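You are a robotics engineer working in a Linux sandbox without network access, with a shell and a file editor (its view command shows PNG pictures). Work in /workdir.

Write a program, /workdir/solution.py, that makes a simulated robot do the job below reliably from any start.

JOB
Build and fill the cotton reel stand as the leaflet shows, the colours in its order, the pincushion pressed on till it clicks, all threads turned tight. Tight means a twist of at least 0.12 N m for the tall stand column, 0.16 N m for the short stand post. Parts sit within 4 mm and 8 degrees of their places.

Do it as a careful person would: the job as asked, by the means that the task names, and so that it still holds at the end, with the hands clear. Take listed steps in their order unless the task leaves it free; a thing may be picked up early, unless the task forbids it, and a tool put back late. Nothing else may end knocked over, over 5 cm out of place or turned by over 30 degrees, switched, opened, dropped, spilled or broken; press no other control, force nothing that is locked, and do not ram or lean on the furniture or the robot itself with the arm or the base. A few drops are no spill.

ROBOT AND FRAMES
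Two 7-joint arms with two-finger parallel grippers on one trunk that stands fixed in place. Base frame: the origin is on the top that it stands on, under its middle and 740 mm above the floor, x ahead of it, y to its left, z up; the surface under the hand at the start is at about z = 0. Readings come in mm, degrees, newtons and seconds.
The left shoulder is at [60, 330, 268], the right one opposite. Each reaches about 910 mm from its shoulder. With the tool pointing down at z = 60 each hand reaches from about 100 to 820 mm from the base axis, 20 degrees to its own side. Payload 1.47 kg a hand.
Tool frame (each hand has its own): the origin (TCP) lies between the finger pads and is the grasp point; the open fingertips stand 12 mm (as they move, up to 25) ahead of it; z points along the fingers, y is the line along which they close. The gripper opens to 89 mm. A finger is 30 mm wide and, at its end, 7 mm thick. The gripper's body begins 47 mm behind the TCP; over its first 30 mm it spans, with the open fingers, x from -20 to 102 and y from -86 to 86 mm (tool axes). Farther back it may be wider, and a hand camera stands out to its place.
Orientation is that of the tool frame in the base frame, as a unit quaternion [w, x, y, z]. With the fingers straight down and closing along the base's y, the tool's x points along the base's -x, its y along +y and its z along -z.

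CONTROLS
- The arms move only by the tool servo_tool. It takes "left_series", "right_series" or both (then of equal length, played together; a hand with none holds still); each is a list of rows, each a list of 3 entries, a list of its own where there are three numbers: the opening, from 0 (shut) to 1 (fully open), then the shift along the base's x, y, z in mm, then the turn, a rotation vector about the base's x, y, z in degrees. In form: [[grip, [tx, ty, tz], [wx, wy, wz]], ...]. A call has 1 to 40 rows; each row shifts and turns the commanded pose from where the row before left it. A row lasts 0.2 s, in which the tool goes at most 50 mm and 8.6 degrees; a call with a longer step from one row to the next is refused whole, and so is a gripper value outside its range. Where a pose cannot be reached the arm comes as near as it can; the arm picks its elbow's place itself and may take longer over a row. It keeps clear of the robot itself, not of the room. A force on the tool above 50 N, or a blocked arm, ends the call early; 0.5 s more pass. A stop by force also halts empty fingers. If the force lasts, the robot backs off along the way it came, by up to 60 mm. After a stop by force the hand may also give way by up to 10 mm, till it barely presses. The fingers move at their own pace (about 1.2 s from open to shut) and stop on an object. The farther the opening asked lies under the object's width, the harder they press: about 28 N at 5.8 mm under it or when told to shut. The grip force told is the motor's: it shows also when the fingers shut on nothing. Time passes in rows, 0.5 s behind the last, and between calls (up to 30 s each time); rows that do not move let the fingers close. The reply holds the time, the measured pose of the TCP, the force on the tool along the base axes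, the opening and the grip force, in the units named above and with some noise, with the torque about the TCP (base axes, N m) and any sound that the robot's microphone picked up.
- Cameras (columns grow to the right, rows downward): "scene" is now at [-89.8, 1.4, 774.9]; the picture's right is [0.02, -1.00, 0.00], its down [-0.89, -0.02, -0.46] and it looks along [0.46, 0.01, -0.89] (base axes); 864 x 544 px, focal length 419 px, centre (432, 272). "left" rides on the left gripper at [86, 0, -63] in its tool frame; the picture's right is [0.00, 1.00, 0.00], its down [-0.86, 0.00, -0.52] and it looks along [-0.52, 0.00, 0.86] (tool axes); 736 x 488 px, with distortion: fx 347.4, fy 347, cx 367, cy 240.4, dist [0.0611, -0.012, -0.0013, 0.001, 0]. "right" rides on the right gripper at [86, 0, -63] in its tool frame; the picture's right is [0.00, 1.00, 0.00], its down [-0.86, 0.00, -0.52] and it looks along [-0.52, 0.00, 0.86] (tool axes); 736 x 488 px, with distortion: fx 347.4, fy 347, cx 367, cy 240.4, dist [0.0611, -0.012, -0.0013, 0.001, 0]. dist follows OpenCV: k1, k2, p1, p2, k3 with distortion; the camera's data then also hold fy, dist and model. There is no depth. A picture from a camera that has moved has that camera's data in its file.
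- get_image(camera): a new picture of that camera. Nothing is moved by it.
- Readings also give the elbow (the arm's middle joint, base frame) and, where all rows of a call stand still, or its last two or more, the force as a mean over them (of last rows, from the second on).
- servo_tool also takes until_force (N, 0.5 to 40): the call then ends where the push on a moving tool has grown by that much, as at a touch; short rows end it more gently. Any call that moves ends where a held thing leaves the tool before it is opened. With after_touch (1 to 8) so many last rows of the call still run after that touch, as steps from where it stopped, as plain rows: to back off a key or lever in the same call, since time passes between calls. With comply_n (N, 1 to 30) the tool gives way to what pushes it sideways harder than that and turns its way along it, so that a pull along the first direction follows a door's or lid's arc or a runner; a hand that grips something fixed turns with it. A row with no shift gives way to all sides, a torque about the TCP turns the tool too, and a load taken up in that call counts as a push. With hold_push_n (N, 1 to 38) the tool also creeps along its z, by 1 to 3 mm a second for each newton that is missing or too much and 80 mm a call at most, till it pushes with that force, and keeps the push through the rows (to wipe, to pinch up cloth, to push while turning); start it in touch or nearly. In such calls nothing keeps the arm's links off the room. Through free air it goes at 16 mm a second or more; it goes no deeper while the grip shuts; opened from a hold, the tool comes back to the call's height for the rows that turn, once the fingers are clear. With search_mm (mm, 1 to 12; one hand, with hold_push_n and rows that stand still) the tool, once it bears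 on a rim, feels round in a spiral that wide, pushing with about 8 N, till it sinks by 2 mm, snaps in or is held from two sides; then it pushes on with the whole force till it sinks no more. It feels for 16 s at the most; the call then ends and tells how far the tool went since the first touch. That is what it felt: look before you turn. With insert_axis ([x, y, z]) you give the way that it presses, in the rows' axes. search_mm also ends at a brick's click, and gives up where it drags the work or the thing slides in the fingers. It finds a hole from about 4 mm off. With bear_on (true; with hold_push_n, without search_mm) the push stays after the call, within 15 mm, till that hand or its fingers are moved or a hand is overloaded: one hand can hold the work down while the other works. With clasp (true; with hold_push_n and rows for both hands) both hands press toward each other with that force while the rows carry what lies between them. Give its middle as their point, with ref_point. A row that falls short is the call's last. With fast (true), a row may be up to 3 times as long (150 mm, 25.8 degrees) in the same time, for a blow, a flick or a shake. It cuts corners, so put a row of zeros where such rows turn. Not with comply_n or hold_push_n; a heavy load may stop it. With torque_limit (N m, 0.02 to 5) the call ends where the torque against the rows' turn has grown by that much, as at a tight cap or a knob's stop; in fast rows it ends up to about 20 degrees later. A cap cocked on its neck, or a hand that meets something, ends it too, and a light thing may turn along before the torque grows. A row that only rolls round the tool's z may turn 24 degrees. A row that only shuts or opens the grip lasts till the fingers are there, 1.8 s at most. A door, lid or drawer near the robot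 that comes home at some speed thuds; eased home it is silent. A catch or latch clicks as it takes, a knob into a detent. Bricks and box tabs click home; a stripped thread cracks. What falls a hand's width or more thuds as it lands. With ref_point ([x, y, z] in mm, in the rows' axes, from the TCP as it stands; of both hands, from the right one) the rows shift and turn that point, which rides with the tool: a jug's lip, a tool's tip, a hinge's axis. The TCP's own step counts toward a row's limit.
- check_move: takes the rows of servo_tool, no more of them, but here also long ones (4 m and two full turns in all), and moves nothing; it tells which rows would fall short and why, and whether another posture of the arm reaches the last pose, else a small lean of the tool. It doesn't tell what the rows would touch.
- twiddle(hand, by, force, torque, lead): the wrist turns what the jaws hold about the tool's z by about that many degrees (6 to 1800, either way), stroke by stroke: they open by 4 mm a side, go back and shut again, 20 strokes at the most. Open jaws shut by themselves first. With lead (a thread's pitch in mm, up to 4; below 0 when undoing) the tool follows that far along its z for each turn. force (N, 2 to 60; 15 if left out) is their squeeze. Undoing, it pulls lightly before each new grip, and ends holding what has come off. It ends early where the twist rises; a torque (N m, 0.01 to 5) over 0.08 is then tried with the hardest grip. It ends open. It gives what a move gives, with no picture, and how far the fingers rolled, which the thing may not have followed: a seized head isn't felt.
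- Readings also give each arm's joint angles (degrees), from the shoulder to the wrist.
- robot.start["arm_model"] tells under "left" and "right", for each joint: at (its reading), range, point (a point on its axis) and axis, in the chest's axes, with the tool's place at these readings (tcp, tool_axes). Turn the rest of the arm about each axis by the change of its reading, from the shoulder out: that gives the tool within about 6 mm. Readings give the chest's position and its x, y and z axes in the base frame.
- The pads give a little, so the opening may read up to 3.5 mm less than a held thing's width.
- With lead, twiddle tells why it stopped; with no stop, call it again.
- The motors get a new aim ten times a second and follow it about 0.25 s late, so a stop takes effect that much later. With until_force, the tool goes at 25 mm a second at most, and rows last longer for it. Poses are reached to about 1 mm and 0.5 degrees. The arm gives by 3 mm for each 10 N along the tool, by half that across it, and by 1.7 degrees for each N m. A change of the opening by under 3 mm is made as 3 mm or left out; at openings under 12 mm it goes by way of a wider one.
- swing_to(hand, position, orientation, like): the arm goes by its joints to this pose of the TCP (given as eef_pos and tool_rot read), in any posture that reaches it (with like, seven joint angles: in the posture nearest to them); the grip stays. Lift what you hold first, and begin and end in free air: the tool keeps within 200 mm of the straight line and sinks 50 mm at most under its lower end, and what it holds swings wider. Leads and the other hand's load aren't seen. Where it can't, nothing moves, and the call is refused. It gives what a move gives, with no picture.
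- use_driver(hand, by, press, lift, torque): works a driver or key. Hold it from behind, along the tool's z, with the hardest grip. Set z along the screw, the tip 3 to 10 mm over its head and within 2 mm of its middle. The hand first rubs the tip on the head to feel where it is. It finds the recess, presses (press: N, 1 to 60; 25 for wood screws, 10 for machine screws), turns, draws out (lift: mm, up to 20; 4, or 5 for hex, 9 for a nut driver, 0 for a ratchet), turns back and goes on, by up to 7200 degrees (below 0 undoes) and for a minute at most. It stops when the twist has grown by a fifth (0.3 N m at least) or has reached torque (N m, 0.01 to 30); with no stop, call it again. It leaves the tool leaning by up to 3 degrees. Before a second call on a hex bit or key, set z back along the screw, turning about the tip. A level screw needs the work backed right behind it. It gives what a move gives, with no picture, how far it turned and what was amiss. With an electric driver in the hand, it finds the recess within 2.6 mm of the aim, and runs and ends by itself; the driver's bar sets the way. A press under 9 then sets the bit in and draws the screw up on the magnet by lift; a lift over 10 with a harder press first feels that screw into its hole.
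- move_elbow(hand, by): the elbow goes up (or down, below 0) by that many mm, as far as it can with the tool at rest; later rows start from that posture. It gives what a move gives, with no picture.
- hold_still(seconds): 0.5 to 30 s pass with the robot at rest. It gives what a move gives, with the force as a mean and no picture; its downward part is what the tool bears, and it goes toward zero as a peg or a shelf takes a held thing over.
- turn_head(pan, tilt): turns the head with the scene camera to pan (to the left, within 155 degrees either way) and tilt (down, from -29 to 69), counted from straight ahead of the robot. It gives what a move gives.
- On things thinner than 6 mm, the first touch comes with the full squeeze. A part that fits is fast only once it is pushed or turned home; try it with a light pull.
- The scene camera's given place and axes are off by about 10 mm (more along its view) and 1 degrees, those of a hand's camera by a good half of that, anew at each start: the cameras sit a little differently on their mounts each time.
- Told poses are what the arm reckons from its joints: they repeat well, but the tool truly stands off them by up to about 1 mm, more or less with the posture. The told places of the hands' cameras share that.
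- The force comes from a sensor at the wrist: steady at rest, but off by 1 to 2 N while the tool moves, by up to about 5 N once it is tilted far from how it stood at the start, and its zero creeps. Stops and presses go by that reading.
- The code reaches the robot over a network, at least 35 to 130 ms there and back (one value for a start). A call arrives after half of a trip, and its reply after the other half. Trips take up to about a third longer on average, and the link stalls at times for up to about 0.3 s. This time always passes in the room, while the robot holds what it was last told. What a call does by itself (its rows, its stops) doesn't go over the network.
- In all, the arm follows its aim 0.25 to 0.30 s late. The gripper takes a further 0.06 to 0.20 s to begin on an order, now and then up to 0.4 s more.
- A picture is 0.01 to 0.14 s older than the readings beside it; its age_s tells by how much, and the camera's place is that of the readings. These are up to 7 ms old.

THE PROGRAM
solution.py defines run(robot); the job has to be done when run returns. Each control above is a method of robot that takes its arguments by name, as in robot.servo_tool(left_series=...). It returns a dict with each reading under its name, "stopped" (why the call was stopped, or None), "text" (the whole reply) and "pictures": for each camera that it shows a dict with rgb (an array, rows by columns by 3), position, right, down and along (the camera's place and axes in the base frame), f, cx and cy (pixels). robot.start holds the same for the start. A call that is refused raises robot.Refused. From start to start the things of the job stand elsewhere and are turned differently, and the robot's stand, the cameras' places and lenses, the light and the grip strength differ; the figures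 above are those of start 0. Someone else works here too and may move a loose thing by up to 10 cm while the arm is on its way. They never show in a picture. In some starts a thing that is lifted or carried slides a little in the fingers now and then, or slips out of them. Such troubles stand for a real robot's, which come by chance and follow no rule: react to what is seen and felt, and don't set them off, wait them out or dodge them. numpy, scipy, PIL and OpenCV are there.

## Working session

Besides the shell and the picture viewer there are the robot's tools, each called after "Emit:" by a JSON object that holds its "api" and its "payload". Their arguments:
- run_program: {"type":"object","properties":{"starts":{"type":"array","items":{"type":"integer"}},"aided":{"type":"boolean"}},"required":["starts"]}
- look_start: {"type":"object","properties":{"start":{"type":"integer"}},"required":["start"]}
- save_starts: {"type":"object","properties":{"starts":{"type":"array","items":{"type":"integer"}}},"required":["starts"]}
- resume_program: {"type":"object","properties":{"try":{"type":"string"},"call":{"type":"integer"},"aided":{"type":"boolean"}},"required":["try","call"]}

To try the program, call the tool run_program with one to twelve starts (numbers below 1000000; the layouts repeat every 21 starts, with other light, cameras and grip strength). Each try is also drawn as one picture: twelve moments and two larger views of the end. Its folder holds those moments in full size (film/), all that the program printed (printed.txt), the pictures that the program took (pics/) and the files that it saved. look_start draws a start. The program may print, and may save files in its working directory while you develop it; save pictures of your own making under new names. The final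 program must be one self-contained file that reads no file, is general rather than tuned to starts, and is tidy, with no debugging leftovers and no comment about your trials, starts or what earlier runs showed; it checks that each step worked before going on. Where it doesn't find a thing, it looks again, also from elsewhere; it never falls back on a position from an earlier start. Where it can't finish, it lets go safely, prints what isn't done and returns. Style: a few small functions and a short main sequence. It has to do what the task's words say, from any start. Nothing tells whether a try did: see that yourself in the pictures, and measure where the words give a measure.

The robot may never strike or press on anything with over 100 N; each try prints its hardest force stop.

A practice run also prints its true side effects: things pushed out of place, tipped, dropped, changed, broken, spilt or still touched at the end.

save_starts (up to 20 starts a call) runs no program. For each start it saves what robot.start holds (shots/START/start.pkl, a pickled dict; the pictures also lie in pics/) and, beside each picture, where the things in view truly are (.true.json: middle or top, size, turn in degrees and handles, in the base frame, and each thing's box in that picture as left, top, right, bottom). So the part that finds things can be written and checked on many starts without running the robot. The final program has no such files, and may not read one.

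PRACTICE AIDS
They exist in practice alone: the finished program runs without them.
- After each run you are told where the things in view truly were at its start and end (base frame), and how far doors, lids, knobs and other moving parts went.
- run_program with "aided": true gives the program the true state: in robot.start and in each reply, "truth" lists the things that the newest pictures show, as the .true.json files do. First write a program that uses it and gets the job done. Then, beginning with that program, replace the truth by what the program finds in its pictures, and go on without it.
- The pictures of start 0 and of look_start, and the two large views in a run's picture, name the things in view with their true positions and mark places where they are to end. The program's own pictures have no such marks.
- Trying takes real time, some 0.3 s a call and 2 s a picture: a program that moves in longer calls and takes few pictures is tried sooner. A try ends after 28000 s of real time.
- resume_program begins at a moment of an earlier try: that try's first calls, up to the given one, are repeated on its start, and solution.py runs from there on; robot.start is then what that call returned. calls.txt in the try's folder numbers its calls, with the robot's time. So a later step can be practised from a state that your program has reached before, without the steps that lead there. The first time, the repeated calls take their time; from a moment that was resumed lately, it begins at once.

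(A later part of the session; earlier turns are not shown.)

```bash
cd /workdir && ls && wc -l src/*.py dev/*.py && cat build.sh && cat src/a_shapes.py
```

```text
build.sh
dev
pics
runs
shots
solution.py
src
start0
tmp
util.py
  185 src/a_shapes.py
  225 src/b_vision.py
  118 src/c_motion.py
   41 src/d_plan.py
  310 src/e_job.py
   40 dev/cal0.py
   19 dev/cal1.py
   27 dev/cal2.py
   15 dev/data.py
   30 dev/e1.py
   15 dev/e2.py
   26 dev/e3.py
   30 dev/e4.py
   38 dev/e5.py
   26 dev/e6.py
    6 dev/e7.py
   39 dev/e8.py
   52 dev/e9.py
   11 dev/lay.py
   75 dev/m0.py
   48 dev/motion0.py
   11 dev/prof.py
   66 dev/rec.py
   21 dev/sumlog.py
   23 dev/t.py
   39 dev/tp.py
   46 dev/tv.py
   10 dev/tz.py
   18 dev/x_reach.py
   19 dev/x_survey.py
 1629 total
#!/bin/sh
cd /workdir; cat src/*.py > tmp/clean.py
if [ "$1" = clean ]; then cp tmp/clean.py solution.py; else cat tmp/clean.py dev/rec.py $1 > solution.py; fi
python3 -m py_compile solution.py && rm -rf __pycache__
"""Builds and fills the cotton reel stand. Lengths are in mm and angles in degrees, in the base frame."""
from dataclasses import dataclass, field, replace
from typing import NamedTuple

import cv2
import numpy as np
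from scipy.ndimage import minimum_filter1d, shift
from scipy.optimize import least_squares
from scipy.spatial.transform import Rotation

X, Y, Z = np.eye(3)
STILL = np.zeros(3)


def wrap(angle, period=360):
    return (angle + period / 2) % period - period / 2


def heading(angle):
    angle = np.radians(angle)
    return np.stack([np.cos(angle), np.sin(angle), 0 * angle], -1)


def bearing(v):
    return np.degrees(np.arctan2(v[1], v[0]))


def unit(v):
    return v / (np.linalg.norm(v, axis=-1, keepdims=True) + 1e-9)


def apart(p, q):
    """Distance as seen from above."""
    return np.linalg.norm((p - q)[..., :2], axis=-1)


def turn(vector):
    return Rotation.from_rotvec(vector, degrees=True).as_matrix()


def turn_between(start, end):
    return Rotation.from_matrix(end @ start.T).as_rotvec(degrees=True)


def rotation_of(quaternion):
    return Rotation.from_quat(np.roll(quaternion, -1)).as_matrix()


def circle(z, r, n):
    return r * heading(np.arange(n) * 360 / n) + z * Z


# ---------------------------------------------------------------- what the things are like

# Darkest and lightest brightness, then red over green and yellow over blue: logarithms, relative to the table.
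PAINTS = {
    "green": (-1.0, -0.1, -0.38, 0.25), "blue": (-1.0, -0.1, -0.30, -0.50),
    "yellow": (-0.7, 0.2, 0.17, 0.91), "red": (-1.0, -0.1, 0.73, 0.45),
    "white": (0.25, 0.9, 0.03, 0.05), "pink": (-0.6, 0.3, 0.41, 0.10),
    "crimson": (-1.0, -0.2, 0.75, 0.30), "walnut": (-1.1, -0.3, 0.30, 0.38),
    "iron": (-0.9, -0.25, -0.18, 0.01), "beech": (-0.25, 0.2, 0.21, 0.41), "brass": (-1.0, 0.5, 0.22, 0.85),
}
FOOT_TOP, HOLE_CIRCLE, PLATE_CIRCLE = 20, 64, 32.5
CORNERS = heading(45 + 90 * np.arange(4))
SLOTS = np.outer([-51, -17, 17, 51], X) + 5 * Z


class Shape:
    """Turned bodies side by side. Each is (place, profile, rims), with profile and rims as (height, radius).

    Spots are points that show its colour; the halo lies round them and shows another."""

    def __init__(self, *bodies, spots, period=0):
        self.period = period    # it looks the same after a turn by this much; 0 if it is round
        self.bodies = [(place, *np.array(profile, float).T) for place, profile, _ in bodies]
        self.height = max(z[-1] for _, z, _ in self.bodies)
        self.radius = self.span = max(np.linalg.norm(place) + r.max() for place, _, r in self.bodies)
        self.spots = np.vstack([circle(z, r, 12) for z, r in spots])
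        self.halo = np.vstack([circle(z, self.radius + 7, 12) for z, _ in spots])
        rims, skin = [], []
        for place, _, circles in bodies:
            for z, r in circles:
                ring = circle(0, r, int(np.clip(2.5 * r, 16, 80)))
                rims.append(np.stack([place + ring + z * Z, np.cross(Z, unit(ring))]))
        for place, zs, rs in self.bodies:
            for z in np.arange(zs[0] + 1, zs[-1], 2.5):
                low, r, high = np.interp([z - 0.5, z, z + 0.5], zs, rs)
                skin.append(np.stack([place + circle(z, r, 36), unit(circle(low - high, 1, 36))]))
        self.rim, self.tangent = np.hstack(rims)
        self.skin, self.normal = np.hstack(skin)
        self.hull = np.vstack([self.rim, self.spots, self.skin[::7]])

    def contains(self, points):
        return np.any([apart(points, place) < np.interp(points[..., 2], z, r, 0, 0) - 0.2
                       for place, z, r in self.bodies], 0)


class Box(Shape):
    def __init__(self, length, width, height):
        self.half = np.array([length, width, height]) / 2
        self.period, self.height, self.radius, self.span = 180, height, width / 2, length / 2
        corners = np.array([(-1, -1, 0), (1, -1, 0), (1, 1, 0), (-1, 1, 0)]) * self.half
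        sides = np.roll(corners, -1, 0) - corners
        edge = np.vstack([corners + k * sides for k in np.arange(0, 1, 0.05)])
        self.rim, self.tangent = np.vstack([edge, edge + height * Z]), np.tile(unit(sides), (40, 1))
        self.spots, self.halo = 0.7 * edge[::3] + height * Z, edge[::3] * [1.2, 1.7, 0] + height / 2 * Z
        self.skin = self.normal = np.empty((0, 3))
        self.hull = np.vstack([self.rim, self.spots])

    def contains(self, points):
        return (np.abs(points - self.height / 2 * Z) < self.half - 0.2).all(-1)


def rod(radius, low, high, place=STILL):
    return place, [(low, radius), (high - 1, radius), (high, radius - 0.8)], [(low, radius), (high - 0.7, radius)]


def reel(radius, height, bore):
    end = [(0, radius), (3, radius), (3.1, radius - 0.6)]
    profile = end + [(height - z, r) for z, r in end[::-1]]
    rims = [(0.5, radius), (height - 0.5, radius), (0, bore), (height, bore)]
    return Shape((STILL, profile, rims), spots=[(height, 0.66 * radius)])


FOOT = Shape((STILL, [(0, 87), (10, 87), (19, 83.6), (FOOT_TOP, 82)], [(0, 87), (10, 87), (19, 83.6)]),
             *[(HOLE_CIRCLE * c, [(19, 1), (19.1, 1)], [(FOOT_TOP, 3.9), (FOOT_TOP, 6.6)]) for c in CORNERS],
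             spots=[(FOOT_TOP, 45), (FOOT_TOP, 76)], period=90)
COLUMN = Shape((STILL, [(0, 17.8), (7, 17.8), (25, 10.3), (35, 13), (45, 10.3), (52, 12.9), (85, 12.9)],
                [(0.5, 17.8), (84.5, 12.9)]), rod(4.1, 85, 122), spots=[(10, 9), (45, 7), (80, 9)])
PIN = Shape(rod(3.35, 0.7, 64), spots=[(30, 1.5), (45, 1.5), (60, 1.5)])
PLATE = Shape((STILL, [(0, 45.6), (8, 45.6), (8.1, 13.4), (26, 13.4)], [(0, 45.6), (8, 45.6), (25.5, 13.4), (26, 4.6)]),
              *[rod(2.6, 8, 42, PLATE_CIRCLE * c) for c in CORNERS], spots=[(8, 22), (8, 39)], period=90)
POST = Shape((STILL, [(0, 12.3), (14, 11.8), (20.5, 8.5), (26, 12.2), (32, 12.6), (52, 12.6)],
              [(0.3, 12.3), (51.7, 12.6)]), rod(3.9, 52, 61), spots=[(8, 8), (28, 8), (48, 8)])
CUSHION = Shape((STILL, [(0, 5), (2.4, 21), (10, 21), (11, 18), (16, 20.3), (21, 21), (26, 20.3), (30, 18), (34, 13.5), (37, 6)],
                 [(2.5, 21)]), spots=[(24, 14), (33, 6)])
LARGE_REEL, SMALL_REEL, BLOCK = reel(15.8, 42, 4.2), reel(11.5, 28, 3.7), Box(140, 40, 22)
ARM_BASE = Shape((STILL, [(0, 63), (10, 63), (11, 46), (330, 46)], [(0, 63)]), spots=[(10, 55)])
HEAD_POLE = Shape((STILL, [(0, 55), (130, 50), (131, 28), (600, 28)], [(0, 55)]), spots=[(130, 40)])


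@dataclass(eq=False)
class Thing:
    name: str
    shape: Shape
    paint: str
    grasp: float = 0    # height of the grasp point over its underside
    width: float = 0    # its width there
    p: np.ndarray = field(default_factory=STILL.copy)    # middle of its underside
    R: np.ndarray = field(default_factory=lambda: np.eye(3))
    riders: list = field(default_factory=list)    # the things that stand on it

    def world(self, points):
        return self.p + points @ self.R.T

    def local(self, points):
        return (points - self.p) @ self.R

    def move(self, p, R):
        for rider in self.riders:
            rider.move(p + R @ self.local(rider.p), R @ self.R.T @ rider.R)
        self.p, self.R = p, R

    def at(self, p, R=None):
        """A copy of it, moved there."""
        copy = replace(self, riders=[replace(rider) for rider in self.riders])
        copy.move(p, self.R if R is None else R)
        return copy


def hand_boxes(width):
    """The hand as boxes (x from, to; |y| from, to; z from, to) in the tool frame, the fingers first."""
    gap = width / 2
    tip = np.sqrt(55 ** 2 - (gap - 9) ** 2) - 30
    return [(-16, 16, gap, gap + 7, tip - 42, tip), (-9, 9, gap, gap + 13, tip - 42, tip - 9),
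            (-14, 14, gap, gap + 18, tip - 72, tip - 42), (-7, 7, gap, gap + 32, tip - 72, tip - 50),
            (-7, 7, gap, 53 + 0.4 * width, -80, tip - 62), (-26, 26, 0, 50, -80, -47), (-38, 38, 0, 52, -130, -80),
            (-58, -35, 0, 16, -124, -78), (38, 80, 0, 8, -120, -92), (72, 112, 0, 22, -102, -55),
            (-50, 50, 0, 50, -300, -130)]


def hand_corners(width):
    """The eight corners of each of these boxes, and of its mirror image."""
    return np.array([[(x, side * y, z) for x in box[:2] for y in box[2:4] for z in box[4:]]
                     for box in hand_boxes(width) for side in (-1, 1)])
```

```bash
cd /workdir && cat src/b_vision.py
```

```text
# ---------------------------------------------------------------- seeing

CAMERA = np.array([86, 0, -63])    # in the tool frame


def tints_of(logs):
    """Brightness and hue of each pixel relative to the grey table around it."""
    tints = cv2.transform(logs, np.float32([[1 / 3, 1 / 3, 1 / 3], [1, -1, 0], [0.5, 0.5, -1]]))
    small = cv2.resize(tints, None, fx=0.125, fy=0.125, interpolation=cv2.INTER_AREA)
    pale = (np.hypot(small[..., 1], small[..., 2]) < 0.3) & (small[..., 0] > np.percentile(small[..., 0], 50))
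    grey = np.median(small[pale], 0) if pale.any() else np.float32([5, 0, 0])
    off = small - grey
    table = np.float32((np.hypot(off[..., 1], off[..., 2]) < 0.12) & (off[..., 0] > -0.5))[..., None]
    light = cv2.GaussianBlur(off * table, (0, 0), 5) / (cv2.GaussianBlur(table, (0, 0), 5)[..., None] + 0.02)
    return tints - grey - cv2.resize(light, tints.shape[1::-1])


def edges_of(logs):
    """Strength of the colour edges, as vectors at twice the angle of their normals."""
    dx, dy = (cv2.Sobel(logs, -1, *order, scale=1 / 8) for order in ((1, 0), (0, 1)))
    edges = np.dstack([(dx * dx - dy * dy).mean(2), 2 * (dx * dy).mean(2)])
    strength = np.sqrt(np.linalg.norm(edges, axis=2, keepdims=True)) + 1e-6
    return edges / (strength * (strength + 0.06))


def likeness(tints, paint):
    dark, light, red, yellow = PAINTS[paint]
    hue = np.hypot(tints[..., 1] - red, tints[..., 2] - yellow) / (0.06 + 0.13 * np.hypot(red, yellow))
    shade = (tints[..., 0] - np.clip(tints[..., 0], dark, light)) / 0.1
    return np.exp(-(hue ** 2 + shade ** 2) / 2)


class View:
    """A picture of a hand's camera, with where it was taken from."""

    def __init__(self, arm, picture):
        self.arm, self.width = arm, arm.width
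        self.p, self.R = arm.p, arm.R
        self.focal, self.centre = np.array([picture["f"], picture["fy"]]), np.array([picture["cx"], picture["cy"]])
        self.dist, self.told_axes = picture["dist"], np.array([picture[k] for k in ("right", "down", "along")]).T
        logs = np.log(cv2.GaussianBlur(np.float32(picture["rgb"]), (0, 0), 0.7) + 12)
        self.tints, self.edges = tints_of(logs), edges_of(logs)
        self.soft_edges = cv2.GaussianBlur(self.edges, (0, 0), 2.5)
        self.mount(arm.mount)
        self.mask_fingers()

    def mount(self, error):
        self.eye = self.p + self.R @ (CAMERA + error[:3])
        self.axes = self.told_axes @ turn(error[3:])

    def mask_fingers(self):
        clear = np.ones(self.tints.shape[:2], np.uint8)
        for corners in hand_corners(self.width)[:12]:
            cv2.fillConvexPoly(clear, cv2.convexHull(np.int32(self.pixels(self.p + corners @ self.R.T))), 0)
        self.clear = np.float32(cv2.erode(clear, np.ones((7, 7)), borderValue=0))

    def pixels(self, points):
        local = (points - self.eye) @ self.axes
        depth = np.maximum(local[..., 2], 10)
        x, y = local[..., 0] / depth, local[..., 1] / depth
        k1, k2, p1, p2, _ = self.dist
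        r2 = np.minimum(x * x + y * y, 3)
        scale = 1 + r2 * (k1 + k2 * r2) + 2 * (p1 * y + p2 * x)
        return np.stack([x * scale + p2 * r2, y * scale + p1 * r2], -1) * self.focal + self.centre

    def read(self, layer, points):
        """The layer's values where a table of points is seen; zero outside the picture."""
        return cv2.remap(layer, np.float32(self.pixels(points)), None, cv2.INTER_LINEAR)

    def shows(self, points, things=()):
        """Which of the points are in the picture, and behind neither the fingers nor these things."""
        seen = self.read(self.clear, points[None])[0] > 0.99
        rays = points + np.geomspace(1.5, 150, 28)[:, None, None] * unit(self.eye - points)
        for thing in things:
            near = seen & (apart(rays, thing.p).min(0) < apart(thing.world(thing.shape.hull), thing.p).max())
            seen[near] = ~thing.shape.contains(thing.local(rays[:, near])).any(0)
        return seen

    def outline(self, things, others):
        """Points on the visible edges of the things, and the edges expected there."""
        points, along = [], []
        for thing in things:
            shape = thing.shape
            ray = unit(thing.local(self.eye) - shape.skin)
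            front = ((ray * shape.normal).sum(1) > -0.087 * apart(ray, STILL)).reshape(-1, 36)
            inner = minimum_filter1d(front, 3, 0, mode="nearest") & minimum_filter1d(front, 3, 1, mode="wrap")
            grazed = (front & ~inner).ravel()
            points.append(thing.world(np.vstack([shape.rim, shape.skin[grazed]])))
            along.append(np.vstack([shape.tangent, np.cross(shape.normal, ray)[grazed]]) @ thing.R.T)
        points, along = np.vstack(points), np.vstack(along)
        dx, dy = unit(self.pixels(points + along) - self.pixels(points)).T
        seen = self.shows(points, [*things, *others])
        return points[seen], np.stack([dy * dy - dx * dx, -2 * dx * dy], 1)[seen]


class Match(NamedTuple):
    """A thing as fitted to pictures, and how well its edges and its colour agree with them, from 0 to 1."""
    thing: Thing
    edge: float = 0
    colour: float = 0

    @property
    def worth(self):
        return self.edge + 0.5 * self.colour

    @property
    def good(self):
        return self.edge > 0.27 and self.colour > 0.03


def fit(thing, views, others, shifts, turns=(), pivot=None, bias=0.02):
    """Moves a copy of the thing by at most these shifts and turns, till it agrees best with the views."""
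    pivot = thing.p if pivot is None else pivot
    moves = np.array([[*s, *STILL] for s in shifts] + [[*STILL, *t] for t in turns])
    spots, halo = thing.world(thing.shape.spots), thing.world(thing.shape.halo)
    clues = [(view, *view.outline([thing, *thing.riders], others), spots[view.shows(spots, others + thing.riders)])
             for view in views]
    clues = [clue for clue in clues if len(clue[1]) > 15 and len(clue[3])]
    if not clues:
        return Match(thing)

    def moved(points, tries):
        move = tries @ moves
        return pivot + move[:, None, :3] + (points - pivot) @ turn(-move[:, 3:])

    def agreement(tries, soft=False):
        edge, colour = [], []
        for view, points, expected, inner in clues:
            edge.append((view.read(view.soft_edges if soft else view.edges, moved(points, tries)) * expected).sum(2))
            inside, around = (likeness(view.read(view.tints, moved(p, tries)), thing.paint) for p in (inner, halo))
            colour.append(inside - 0.7 * around.mean(1, keepdims=True))
        return np.hstack(edge).mean(1), np.hstack(colour).mean(1)

    chance = np.random.default_rng(0)
    tries = chance.uniform(-1, 1, (100 * len(moves) ** 2, len(moves)))
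    tries[0] = 0
    for step in range(9):
        edge, colour = agreement(tries, soft=step < 2)
        best = tries[np.argsort(bias * (tries ** 2).sum(1) - edge - 0.4 * 0.7 ** step * colour)[:12]]
        spread = np.cov(best.T, bias=True) + (0.06 * 0.6 ** step) ** 2 * np.eye(len(moves))
        tries = np.vstack([best, chance.multivariate_normal(best[:3].mean(0), spread, 30 * len(moves)).clip(-1, 1)])
    (edge,), (colour,) = agreement(best[:1])
    return Match(thing.at(moved(thing.p[None], best[:1])[0, 0], turn((best[0] @ moves)[3:]) @ thing.R), edge, colour)


def fit_standing(thing, views, others, within):
    return fit(thing, views, others, [within * X, within * Y], [10 * Z] if thing.shape.period else [])


def nearest_views(thing, views, others, count):
    spots = thing.world(thing.shape.spots)
    worth = [view.shows(spots, others).mean() ** 2 / np.linalg.norm(view.eye - thing.p) for view in views]
    return [views[k] for k in np.argsort(worth)[::-1][:count] if worth[k] > 0]


def candidates(thing, views, others, region):
    """The places in the region, away from the others, where the views show the thing's colour; the best first."""
    (x0, y0), (x1, y1) = region
    grid = np.mgrid[x0:x1:3, y0:y1:3, 0:1].transpose(1, 2, 3, 0)[:, :, 0].astype(float)
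    votes, weights = 0, 1e-6
    for view in views:
        for z in np.unique(thing.shape.spots[:, 2]):
            weight = view.read(view.clear, grid + z * Z) / ((grid - view.eye) ** 2).sum(2)
            votes = votes + weight * likeness(view.read(view.tints, grid + z * Z), thing.paint)
            weights = weights + weight
    votes = cv2.GaussianBlur(votes / weights, (0, 0), thing.shape.span / 6 if thing.shape.period else 0.6)
    if not thing.shape.period:
        inside, around = ([shift(votes, -p[:2] / 3, order=1, mode="nearest") for p in points]
                          for points in (thing.shape.spots, thing.shape.halo))
        votes = np.percentile(inside, 30, 0) - np.percentile(around, 70, 0)
    for other in others:
        votes[apart(grid, other.p) < other.shape.radius + 6] = 0
    while votes.max() > 0.01:
        place = grid[np.unravel_index(votes.argmax(), votes.shape)]
        yield place
        votes[apart(grid, place) < thing.shape.radius + 8] = 0


def detect(thing, views, others, region):
    """The best match for the thing, standing somewhere in the region."""
    best, period = Match(thing), thing.shape.period or 15
    for count, place in zip(range(12), candidates(thing, views, others, region)):
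        near = nearest_views(thing.at(place), views, others, 3)
        for yaw in range(0, period, 15):
            match = fit_standing(thing.at(place, turn(wrap(yaw, period) * Z) @ thing.R), near, others, 14)
            best = max(best, match, key=lambda m: m.worth)
        if best.good and count >= (1 if thing.shape.period else 3):
            break
    return fit_standing(best.thing, nearest_views(best.thing, views, others, 4), others, 4) if best.edge else best


def calibrate(arm, views, foot):
    """Works out how the arm's camera sits on its mount, from the brass rings of the foot as seen from all round."""
    patch = np.mgrid[-30:30.1:0.25, -30:30.1:0.25, 0:1].transpose(1, 2, 3, 0)[:, :, 0]
    ring = cv2.GaussianBlur(np.float32(np.abs(apart(patch[84:-84, 84:-84], STILL) - 5.3) < 1.3), (0, 0), 1.5)

    def rings(guess):
        for view in views:
            view.mount(guess[3:])
        return foot.at(foot.p + [*guess[:2], 0], turn(guess[2] * Z) @ foot.R).world(HOLE_CIRCLE * CORNERS + FOOT_TOP * Z)

    def misfit(guess):
        places = rings(guess)
        return np.concatenate([view.pixels(places[k]) - pixel for view, k, pixel in seen] + [guess[3:] / 60])

    guess = np.r_[STILL, arm.mount]
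    for crop in (slice(None), slice(64, -64)):
        seen = []
        for k, place in enumerate(rings(guess)):
            for view in views:
                yellow = view.read(view.tints, place + patch[crop, crop])[..., 2].clip(-0.1, 0.7)
                match = cv2.matchTemplate(yellow, ring, cv2.TM_CCOEFF_NORMED)
                peak = np.array(np.unravel_index(match.argmax(), match.shape))
                if match.max() > 0.6 and view.shows(place + circle(0, 9, 8)).all():
                    seen.append((view, k, view.pixels(place + [*(peak - len(match) // 2) / 4, 0])))
        if len(seen) < 8:
            return None
        guess = least_squares(misfit, guess, loss="cauchy", f_scale=2 if crop.start is None else 0.4).x
    arm.mount = guess[3:]
    for view in views:
        view.mount(arm.mount)
        view.mask_fingers()
    return foot.at(foot.p + [*guess[:2], 0], turn(guess[2] * Z) @ foot.R)
```

```bash
cd /workdir && cat src/c_motion.py src/d_plan.py
```

```text
# ---------------------------------------------------------------- moving

TRAVEL_HEIGHT, FULL_OPENING, WRIST = 300, 88.7, 247


class Trouble(Exception):
    """Something did not go as planned."""


def tool(facing, pitch=0):
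    """Fingers down, with the camera on the side given by facing; pitch leans the hand over to that side."""
    return turn(facing * Z) @ np.diag([1., -1, -1]) @ turn(-pitch * Y)


class Arm:
    def __init__(self, robot, hand):
        self.robot, self.hand = robot, hand
        self.shoulder = np.add(robot.start["chest position"], robot.start["arm_model"][hand]["point"][0])
        self.side = np.sign(self.shoulder[1])
        self.opening, self.load, self.mount, self.sounds = FULL_OPENING, None, np.zeros(6), ""
        self.read(robot.start)

    def read(self, reply):
        """Takes in the readings, and returns why the call was stopped, if it was."""
        p, R = np.array(reply[self.hand + "_eef_pos"]), rotation_of(reply[self.hand + "_tool_rot"])
        if self.load:
            self.load.move(p + R @ self.R.T @ (self.load.p - self.p), R @ self.R.T @ self.load.R)
        self.p, self.R, self.width = p, R, reply[self.hand + "_grip_width"]
        self.twist = reply[self.hand + "_torque"][2]
        self.sounds += str(reply.get("heard") or "")
        if self.load and self.width < self.load.width - 3.6:
            lost, self.load = self.load, None
            raise Trouble(f"the {lost.name} slipped out of the fingers")
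        return reply["stopped"]

    def row(self, shift=STILL, spin=STILL):
        return [self.opening / FULL_OPENING, shift.tolist(), spin.tolist()]

    def play(self, rows, **options):
        return self.read(self.robot.servo_tool(**{self.hand + "_series": rows}, **options))

    def grip(self, opening):
        self.opening = opening
        self.play([self.row()])

    def release(self, width):
        self.load = None
        self.grip(width + 9)

    def line(self, p, R=None, step=45, **options):
        """Goes straight to this pose. With until_force, returns whether it touched something on the way."""
        spin = STILL if R is None else turn_between(self.R, R)
        count = int(max(np.linalg.norm(p - self.p) / step, np.linalg.norm(spin) / 8)) + 1
        row = self.row((p - self.p) / count, spin / count)
        for done in range(0, count, 40):
            stopped = self.play([row] * min(40, count - done), **options)
            if stopped and not options:
                raise Trouble(f"the {self.hand} arm was {stopped}")
            if stopped:
                return True
        return False

    def bring(self, place, **options):
        """Shifts the load to this place."""
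        return self.line(self.p + place - self.load.p, **options)

    def posture(self, p, R):
        """For this pose: the wrist's distance and bearing from the shoulder, and the roll of the hand."""
        wrist = p - WRIST * R[:, 2] - self.shoulder
        return np.linalg.norm(wrist), bearing(wrist), wrap(bearing(R[:, 1]) + 90 - bearing(wrist))

    def outward(self, azimuth, radius, z):
        return self.shoulder * [1, 1, 0] + radius * heading(azimuth) + z * Z

    def swing(self, p, R):
        _, azimuth, roll = self.posture(p, R)
        like = [-self.side * azimuth, -15, 0, 120, 0, 75, self.side * roll]
        quaternion = np.roll(Rotation.from_matrix(R).as_quat(), 1)
        stopped = self.read(self.robot.swing_to(hand=self.hand, position=p.tolist(), orientation=quaternion.tolist(),
                                                like=np.array(like).tolist()))
        if stopped:
            raise Trouble(f"the {self.hand} arm was {stopped}")

    def rise(self):
        if self.p[2] < TRAVEL_HEIGHT - 30:
            self.line(self.p + (TRAVEL_HEIGHT - self.p[2]) * Z)

    def travel(self, p, R):
        """Goes high over everything to this pose; on a long way round, the arm is drawn in. False if it can't."""
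        self.rise()
        start, end = self.posture(self.p, self.R)[1], self.posture(p, R)[1]
        try:
            for azimuth in np.linspace(start, end, int(abs(end - start) / 80) + 2)[1:-1]:
                self.swing(self.outward(azimuth, 400, TRAVEL_HEIGHT), turn((azimuth - end) * Z) @ R)
            self.swing(p, R)
        except self.robot.Refused:
            return False
        return True

    def get_over(self, p, R):
        """Goes to where the tool can sink straight to this pose. False if it can't."""
        if not self.travel(p + (TRAVEL_HEIGHT - p[2]) * Z, R):
            return False
        verdict = self.robot.check_move(**{self.hand + "_series": [self.row((p - self.p) / 8)] * 8})
        return "every row is in reach" in verdict["text"]

    def park(self):
        if self.side * self.posture(self.p, self.R)[1] < 100:
            azimuth = 115 * self.side
            if not self.travel(self.outward(azimuth, 450, 330), tool(azimuth)):
                self.line(self.outward(self.posture(self.p, self.R)[1], 330, TRAVEL_HEIGHT))
                self.travel(self.outward(azimuth, 450, 330), tool(azimuth))

    def look(self):
        self.read(self.robot.hold_still(seconds=0.5))
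        return View(self, self.robot.get_image(camera=self.hand)["pictures"][self.hand])


# ---------------------------------------------------------------- choosing how to hold a part

PAD = 12    # from the TCP to where the pads bear on a part


def grip_pose(part, facing, pitch):
    """The tool's pose for this grip. At any pitch the fingertips stay as far from the part's underside."""
    R, lean = part.R @ tool(facing, pitch), np.radians(pitch)
    return part.world((part.grasp - PAD + 13 * (np.cos(lean) - 1) + 16 * abs(np.sin(lean))) * Z) - PAD * R[:, 2], R


def placing_poses(part, goal, p, R):
    """The poses in which a tool that holds the part from p, R has it at the goal."""
    for yaw in range(0, 360, part.shape.period or 10):
        carried = goal.R @ turn(yaw * Z) @ part.R.T
        yield goal.p + carried @ (p - part.p), carried @ R


def clearance(p, R, opening, things):
    boxes = np.array(hand_boxes(opening)).reshape(-1, 1, 3, 2)
    points = (np.vstack([thing.world(thing.shape.hull) for thing in things]) - p) @ R
    points[:, 1] = np.abs(points[:, 1])
    points = points[apart(points, STILL) < 135]
    return np.linalg.norm(np.maximum(boxes[..., 0] - points, points - boxes[..., 1]).clip(0), axis=2).min(initial=50)


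def awkwardness(arm, p, R, part, opening, others, far):
    """0 for an easy pose at the part; infinite if it is out of reach or the hand would hit something.

    Beyond x = far stands the leaflet, leaning back."""
    reach, azimuth, roll = arm.posture(p, R)
    high_reach = arm.posture(p + (TRAVEL_HEIGHT - p[2]) * Z, R)[0]
    if reach < 175 or max(reach, high_reach) > 695 or abs(roll) > 160 or abs(azimuth) > 150:
        return np.inf
    corners = p + hand_corners(opening).reshape(-1, 3) @ R.T
    room = min(clearance(p, R, opening, others), (far + 0.4 * corners[:, 2] - corners[:, 0]).min())
    if min(room, corners[:, 2].min(), clearance(p, R, opening, [part])) < 1.5:
        return np.inf
    return max(0, 14 - room) / 3 + max(0, abs(reach - 440) - 170) / 25 + (roll / 110) ** 2 + reach / 600
```

```bash
cd /workdir && cat src/e_job.py; cat dev/rec.py
```

```text
# ---------------------------------------------------------------- the job

class Step(NamedTuple):
    part: Thing
    support: Thing
    seat: np.ndarray    # where the part's underside ends, in the support's frame
    depth: float    # how far above that it first meets the support
    proud: float = 0    # how far above it the part rests till it is turned or pressed home
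    twist: float = 0    # N m that make its thread tight


def leaflet(foot, pins):
    """The steps of the leaflet. The corners count anticlockwise from the far left one."""
    column = Thing("tall stand column", COLUMN, "walnut", 80, 25.5)
    plate = Thing("upper tier plate", PLATE, "walnut", 35, 26.7)
    post = Thing("short stand post", POST, "walnut", 52, 24.9)
    cushion = Thing("pincushion", CUSHION, "crimson", 28, 42)
    large = {0: "green", 3: "blue", 2: "yellow", 1: "red"}
    small = {0: "white", 3: "pink", 2: "white", 1: "pink"}
    return [
        Step(column, foot, FOOT_TOP * Z, 12, 4.6, 0.12),
        *[Step(pins[k], foot, HOLE_CIRCLE * CORNERS[k] + 6 * Z, 14) for k in range(4)],
        *[Step(Thing(f"large {paint} reel", LARGE_REEL, paint, 44, 31.6), pins[k], 14 * Z, 50)
          for k, paint in large.items()],
        Step(plate, column, 85 * Z, 37),
        Step(post, column, 111.5 * Z, 10.5, 4.8, 0.16),
        *[Step(Thing(f"small {paint} reel", SMALL_REEL, paint, 34, 22.9), plate, PLATE_CIRCLE * CORNERS[k] + 8 * Z, 34)
          for k, paint in small.items()],
        Step(cushion, post, 52 * Z, 9, 1.2),
    ]


# Where to try in turn, along and across the camera's view, when a part lands beside its place.
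FEELERS = sorted(((1.2 * (i + j / 2), 1.04 * j) for i in range(-4, 5) for j in range(-2, 3)),
                 key=lambda o: np.hypot(o[0], 1.3 * o[1]))[:19]


class Job:
    def __init__(self, robot):
        self.arms = [Arm(robot, "left"), Arm(robot, "right")]
        self.fixtures = [Thing("head pole", HEAD_POLE, "iron"),
                         *[Thing("arm base", ARM_BASE, "white", p=arm.shoulder * [1, 1, 0]) for arm in self.arms]]
        pins = [Thing("brass pin", PIN, "brass", 63, 6.7, slot) for slot in SLOTS]
        self.foot, self.block = Thing("foot", FOOT, "iron"), Thing("pin block", BLOCK, "beech", riders=pins)
        self.steps = leaflet(self.foot, pins[:])
        self.found, self.far = [], 475

    def others(self, *things):
        """All that is known to stand on the table, but for these things and their riders."""
        return [thing for base in self.fixtures + self.found if base not in things
                for thing in (base, *base.riders) if thing not in things]

    def use(self, arm):
        for other in self.arms:
            if other is not arm:
                other.park()

    # ------------------------------------------------------------ finding

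    def look_round(self, turned=0, radius=410):
        views = []
        for arm, azimuths in zip(self.arms, ((-60, -12, 35), (35, -12, -60))):
            self.use(arm)
            for azimuth in (np.array(azimuths) + turned) * arm.side:
                if arm.travel(arm.outward(azimuth, radius, 330), tool(azimuth, -15)):
                    views.append(arm.look())
        return views

    def circle_foot(self, arm):
        self.use(arm)
        azimuth = bearing(self.foot.p - arm.shoulder)
        p = arm.outward(azimuth, np.clip(apart(self.foot.p, arm.shoulder), 240, 530), 0)
        if not arm.travel(p + 300 * Z, tool(azimuth - 110)):
            raise Trouble("the hand cannot get over the foot")
        for roll, z, pitch in ((-110, 280, 0), (-55, 180, 0), (0, 260, -20), (0, 180, 0), (55, 180, 0),
                               (110, 180, 0), (110, 280, 0)):
            arm.line(p + z * Z, tool(azimuth + roll, pitch))
            yield arm.look()

    def survey(self):
        """Finds the foot, calibrates both cameras on it and finds the parts."""
        views = self.look_round()
        self.accept(self.foot, detect(self.foot, views, self.fixtures, ((60, -450), (480, 450))))
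        for arm in self.arms[::-1]:
            views += self.circle_foot(arm)
            foot = calibrate(arm, [view for view in views if view.arm is arm], self.foot)
            if foot is None:
                raise Trouble("the rings of the foot are not to be seen")
            self.foot.move(foot.p, turn(wrap(bearing(foot.R[:, 0]), 90) * Z))
        parts = [step.part for step in self.steps if step.part.shape is not PIN]
        for thing in sorted([self.block, *parts], key=lambda t: -t.shape.span * t.shape.height):
            match = detect(thing, views, self.others(thing), self.table())
            if match.good:
                self.accept(thing, match)
                self.far = max(self.far, thing.p[0] + thing.shape.radius + 20)

    def table(self):
        return (-40, self.foot.p[1] - 500), (570, self.foot.p[1] + 500)

    def accept(self, thing, match):
        thing.move(match.thing.p, match.thing.R)
        if thing not in self.others():
            self.found.append(thing)

    def search(self, thing):
        for turned, radius in ((0, 410), (20, 300), (-15, 500)):
            match = detect(thing, self.look_round(turned, radius), self.others(thing), self.table())
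            if match.good:
                return self.accept(thing, match)
        raise Trouble(f"the {thing.name} is not to be found")

    def still_there(self, thing, view, *hiding):
        """Measures the thing again. If it has been moved, finds it anew and returns False."""
        others, before = self.others(thing), thing.p
        match = fit_standing(thing, [view], others, 6)
        if not match.good:
            match = detect(thing, [view], others, (before[:2] - 130, before[:2] + 130))
        if match.good:
            self.accept(thing, match)
        else:
            self.search(thing)
        return match.good and apart(thing.p, before) < 8

    # ------------------------------------------------------------ fetching

    def goal(self, step):
        lead = 2.5 if step.part.shape is PLATE else 0    # tightening the post takes the plate back by as much
        return step.part.at(step.support.world(step.seat), turn(lead * Z) @ self.foot.R)

    def placings(self, arm, part, goal, p, R):
        """The poses in which the arm, holding the part from p, R, can set it at the goal; the easiest first."""
        others = self.others(part)
        poses = [(awkwardness(arm, *pose, goal, part.width + 9, others, self.far), *pose)
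                 for pose in placing_poses(part, goal, p, R)]
        return sorted((pose for pose in poses if pose[0] < np.inf), key=lambda pose: pose[0])

    def grips(self, part, goal):
        """The grips with which an arm can take the part and set it at the goal; the easiest first."""
        grips, others = [], self.others(part)
        stiffness = 0.2 if part.shape in (LARGE_REEL, SMALL_REEL) else 0.6
        for arm in self.arms:
            for pitch in (0, 15, 30, -15):
                placings = self.placings(arm, part, goal, *grip_pose(part, 0, pitch))
                for facing in range(0, 360, part.shape.period or 15) if placings else ():
                    cost = awkwardness(arm, *grip_pose(part, facing, pitch), part, part.width + 14, others, self.far)
                    grips.append((cost + placings[0][0] + abs(pitch) * stiffness, arm, facing, pitch))
        return [grip[1:] for grip in sorted(grips, key=lambda grip: grip[0]) if grip[0] < np.inf]

    def hover(self, part, goal):
        """Brings a hand over the part, and returns the arm and the pose in which to grip."""
        holder = self.block if part in self.block.riders else part
        if holder not in self.found:
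            self.search(holder)
        for _ in range(4):
            for arm, facing, pitch in self.grips(part, goal)[:12]:
                self.use(arm)
                p, R = grip_pose(part, facing, pitch)
                if arm.get_over(p, R):
                    break
            else:
                raise Trouble(f"no hand can get at the {part.name}")
            arm.opening = part.width + 14
            arm.line(p + 85 * Z, R)
            view = arm.look()
            if self.still_there(holder, view):
                if holder is not part:
                    self.accept(part, fit_standing(part, [view], self.others(part), 2))
                return arm, *grip_pose(part, facing, pitch)
        raise Trouble(f"the {part.name} does not stay in its place")

    def fetch(self, part, goal):
        arm, p, R = self.hover(part, goal)
        arm.line(p + max(35, part.shape.height - part.grasp + 32) * Z, R)
        if arm.line(p + 8 * Z, step=5, until_force=5) or arm.line(p, step=4, until_force=5):
            raise Trouble(f"the fingers met something beside the {part.name}")
        arm.grip(0)
        if abs(arm.width - part.width) > 3:
            arm.release(max(arm.width, part.width))
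            raise Trouble(f"the fingers missed the {part.name}")
        part.move(part.p + (arm.p - part.p) @ arm.R[:, 1] * arm.R[:, 1], part.R)
        if part in self.block.riders:
            self.block.riders.remove(part)
            self.found.append(part)
        arm.load = part
        arm.line(arm.p + 30 * Z, step=10)
        return arm

    # ------------------------------------------------------------ fitting

    def aim(self, arm, step):
        """Carries the part over its place, and there measures the stand, the support and how the part is held."""
        part, support = step.part, step.support
        for _, p, R in self.placings(arm, part, self.goal(step), arm.p, arm.R)[:8]:
            if arm.get_over(p, R):
                break
        else:
            raise Trouble(f"the hand cannot bring the {part.name} to its place")
        arm.line(p + (step.depth + max(35, 2.8 * part.shape.radius)) * Z, R)
        view = arm.look()
        x, y = heading(bearing(arm.R[:, 1]) + 90), arm.R[:, 1]
        held = fit(part, [view], [], [2 * x, 2 * y], [3 * Z] if part.shape.period else [])
        part.move(held.thing.p, held.thing.R)
        if not self.still_there(self.foot, view):
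            raise Trouble("the stand has been moved")
        if support is not self.foot:
            self.measure_seated(support, view)

    def measure_seated(self, part, view):
        if part.shape is PIN:
            match = fit(part, [view], self.others(part), [], [4 * X, 4 * Y])
        else:
            match = fit_standing(part, [view], self.others(part), 4)
        if match.good:
            self.accept(part, match)
        return match.good

    def insert(self, arm, step):
        part, seat = step.part, step.support.world(step.seat)
        mouth = step.support.world(step.seat + step.depth * Z)
        force = 3 if part.shape is PIN else 7
        x, y = heading(bearing(arm.R[:, 1]) + 90), arm.R[:, 1]
        upright = turn(wrap(bearing(self.goal(step).R[:, 0]) - bearing(part.R[:, 0]), part.shape.period or 1e-3) * Z)
        arm.bring(mouth + 12 * Z, R=upright @ arm.R)
        for along, across in FEELERS:
            aim = mouth + along * x + across * y
            arm.bring(aim + 4 * Z, step=4)
            arm.bring(aim - 7 * Z, step=2, until_force=force)
            if part.p[2] < mouth[2] - 3:
                break
            arm.line(arm.p + 5 * Z)
        else:
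            raise Trouble(f"the {part.name} does not go in")
        for _ in range(3):
            if part.p[2] < seat[2] + step.proud + 1.5:
                return
            slant = (seat - mouth) * [1, 1, 0]
            arm.bring(aim + slant + (step.proud - step.depth - 4) * Z, step=4, until_force=force + 3)
        if part.p[2] > seat[2] + step.proud + 1.5:
            raise Trouble(f"the {part.name} does not go home")

    def screw(self, arm, step):
        arm.load = None
        if apart(arm.R[:, 2], STILL) > 0.1:
            arm.release(step.part.width)
            arm.line(step.part.p + step.part.grasp * Z, tool(bearing(arm.R[:, 1]) + 90), step=5)
        for _ in range(4):
            if arm.read(arm.robot.twiddle(hand=arm.hand, by=1800, force=20, torque=0.28, lead=1.25)):
                break
        slack, twists = arm.twist, []
        arm.grip(0)
        while len(twists) < 4 or max(twists) < step.twist + 0.05:
            if len(twists) == 15:
                raise Trouble(f"the {step.part.name} does not get tight")
            arm.play([arm.row(spin=-2 * Z), arm.row(), arm.row()])
            twists.append(arm.twist - slack)

    def press(self, arm, step):
        for force in (26, 32, 38):
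            if "snap" not in arm.sounds and "click" not in arm.sounds:
                arm.line(arm.p - 20 * Z, step=2, until_force=force)
        if "snap" not in arm.sounds and "click" not in arm.sounds:
            raise Trouble(f"the {step.part.name} does not click")

    def confirm(self, arm, step):
        part, goal = step.part, self.goal(step)
        arm.release(part.width)
        arm.line(arm.p + 30 * Z, step=15)
        arm.line(arm.p + 55 * Z)
        view = arm.look()
        self.found.remove(part)
        part.move(goal.p, goal.R)
        self.foot.riders.append(part)
        self.still_there(self.foot, view)
        if not self.measure_seated(part, view):
            self.foot.riders.remove(part)
            raise Trouble(f"the {part.name} is not in its place")

    def do(self, step):
        arm = next((arm for arm in self.arms if arm.load), None) or self.fetch(step.part, self.goal(step))
        self.aim(arm, step)
        arm.sounds = ""
        self.insert(arm, step)
        if step.twist:
            self.screw(arm, step)
        elif step.proud:
            self.press(arm, step)
        self.confirm(arm, step)


def persist(action, *arguments, tries=3):
    for _ in range(tries):
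        try:
            action(*arguments)
            return True
        except Trouble as trouble:
            print(trouble)
    return False


def run(robot):
    job = Job(robot)
    left = job.steps[:]
    if persist(job.survey):
        while left and persist(job.do, left[0]):
            left.pop(0)
    for arm in job.arms:
        arm.park()
    print("not done: " + ", ".join(step.part.name for step in left) if left else "the stand is built")


# ---------------------------------------------------------------- dev recorder
import pickle as _pk, builtins as _bi, time as _time, sys as _sys
np.set_printoptions(suppress=True, linewidth=220, precision=1)
_log = open("log.txt", "w", buffering=1)
def dbg(*a): _bi.print(*a, file=_log)
def print(*a): _bi.print(f"t{_S.last['clock']:.0f}", *a); dbg("PRINT", *a)
_S = None
_KIND = {FOOT: 'iron stand', COLUMN: 'tall', PIN: 'brass', PLATE: 'upper', POST: 'short', CUSHION: 'pincush', LARGE_REEL: 'large', SMALL_REEL: 'small', BLOCK: 'pin block'}
def _true(t):
    c = t.world(t.shape.height / 2 * Z); T = [u for u in _S.truth or [] if u['name'].startswith(_KIND.get(t.shape, '?'))]
    if not T: return ''
    u = min(T, key=lambda u: np.linalg.norm(u['centre'] - c))
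    return f"true-est {np.array(u['centre']) - c} tilt {u['tilt']}" + (f" dyaw {wrap(u['yaw'] - bearing(t.R[:, 0]), 90):.1f}" if t.shape.period else '')
class _Rec:
    def __init__(s, robot):
        s._r = robot; s.start = robot.start; s.Refused = robot.Refused; s.n = 0; s.last = dict(robot.start); s.truth = robot.start.get('truth'); s.job = None; s.h = 'left'
    def __getattr__(s, name):
        f = getattr(s._r, name)
        def call(**k):
            try: r = f(**k)
            except s.Refused as e:
                dbg('   REFUSED', name, np.array(k.get('position', [])), str(e)[:200]); raise
            s.n += 1; s.truth = r.get('truth') or s.truth
            if name == 'get_image':
                h = k['camera']; pic = dict(r['pictures'][h])
                pic.update(p=np.array(s.last[h + '_eef_pos']), R=rotation_of(s.last[h + '_tool_rot']), w=s.last[h + '_grip_width'], hand=h, truth=s.truth); del pic['rgb']
                if s.job:
                    pic['mount'] = [a.mount for a in s.job.arms if a.hand == h][0]
                    pic['things'] = [(t.name, t.p, t.R) for t in s.job.others()]; pic['load'] = [a.load.name for a in s.job.arms if a.load]
                pic['png'] = cv2.imencode('.jpg', r['pictures'][h]['rgb'], [1, 97, cv2.IMWRITE_JPEG_SAMPLING_FACTOR, cv2.IMWRITE_JPEG_SAMPLING_FACTOR_444])[1].tobytes()
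                _pk.dump(pic, open(f'v{s.n:04d}_{h[0]}.pkl', 'wb')); dbg(f'   #{s.n} image {h}')
            elif name == 'check_move':
                if 'every row is in reach' not in r['text']: dbg(f'   #{s.n} check', r['text'][:260].replace('\n', ' '))
            else:
                s.last = r; h = s.h = k.get('hand') or ('left' if 'left_series' in k else 'right' if 'right_series' in k else s.h)
                x = {a: b for a, b in k.items() if not a.endswith('series') and a not in ('hand', 'orientation', 'like', 'position')}
                load = [a.load for a in s.job.arms if a.load] if s.job else []
                if name != 'hold_still' or r.get('heard') or r['stopped']:
                    dbg(f"   #{s.n} t{r['clock']:.0f} {name[:5]} {h[0]}", np.array(r[h + '_eef_pos']), 'f', np.array(r[h + '_ft_force']), 'tz %.2f' % r[h + '_torque'][2], 'w', r[h + '_grip_width'],
                        *x.values(), (r['stopped'] or '').split(';')[0].replace('the force on the tool changed by as much as was asked', 'touch'), r.get('heard') or '', r.get('fingers rolled', ''), np.round(r[h + '_joint angles']).astype(int) if name == 'swing_to' else '')
            return r
        return call
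_fit, _detect, _depth = fit, detect, [0]
def fit(thing, views, others, shifts, turns=(), **k):
    m = _fit(thing, views, others, shifts, turns, **k)
    if not _depth[0]: dbg(f'   fit {thing.name} {len(shifts)}+{len(turns)} d', m.thing.p - thing.p, turn_between(thing.R, m.thing.R), f'e{m.edge:.2f} c{m.colour:.2f}', _true(m.thing))
    return m
def detect(thing, *a, **k):
    _depth[0] += 1; m = _detect(thing, *a, **k); _depth[0] -= 1
    dbg(f'   detect {thing.name}', m.thing.p, f'e{m.edge:.2f} c{m.colour:.2f}', _true(m.thing)); return m
def _trace(name):
    f = getattr(Job, name)
    def g(self, *a, **k):
        _S.job = self
        dbg(f"{name.upper()} t{_S.last['clock']:.0f}", *[getattr(getattr(x, 'part', x), 'name', getattr(x, 'hand', '')) for x in a[:2]])
        return f(self, *a, **k)
    setattr(Job, name, g)
for _n in ('survey', 'search', 'fetch', 'aim', 'insert', 'screw', 'press', 'confirm'): _trace(_n)
_run = run
def run(robot):
    global _S
    t = _time.time(); dbg('wall start', _time.strftime('%H:%M:%S')); _S = _Rec(robot)
    try: (globals().get('experiment') or _run)(_S)
    finally: dbg('wall', _time.time() - t, 'cpu', _time.process_time())
```

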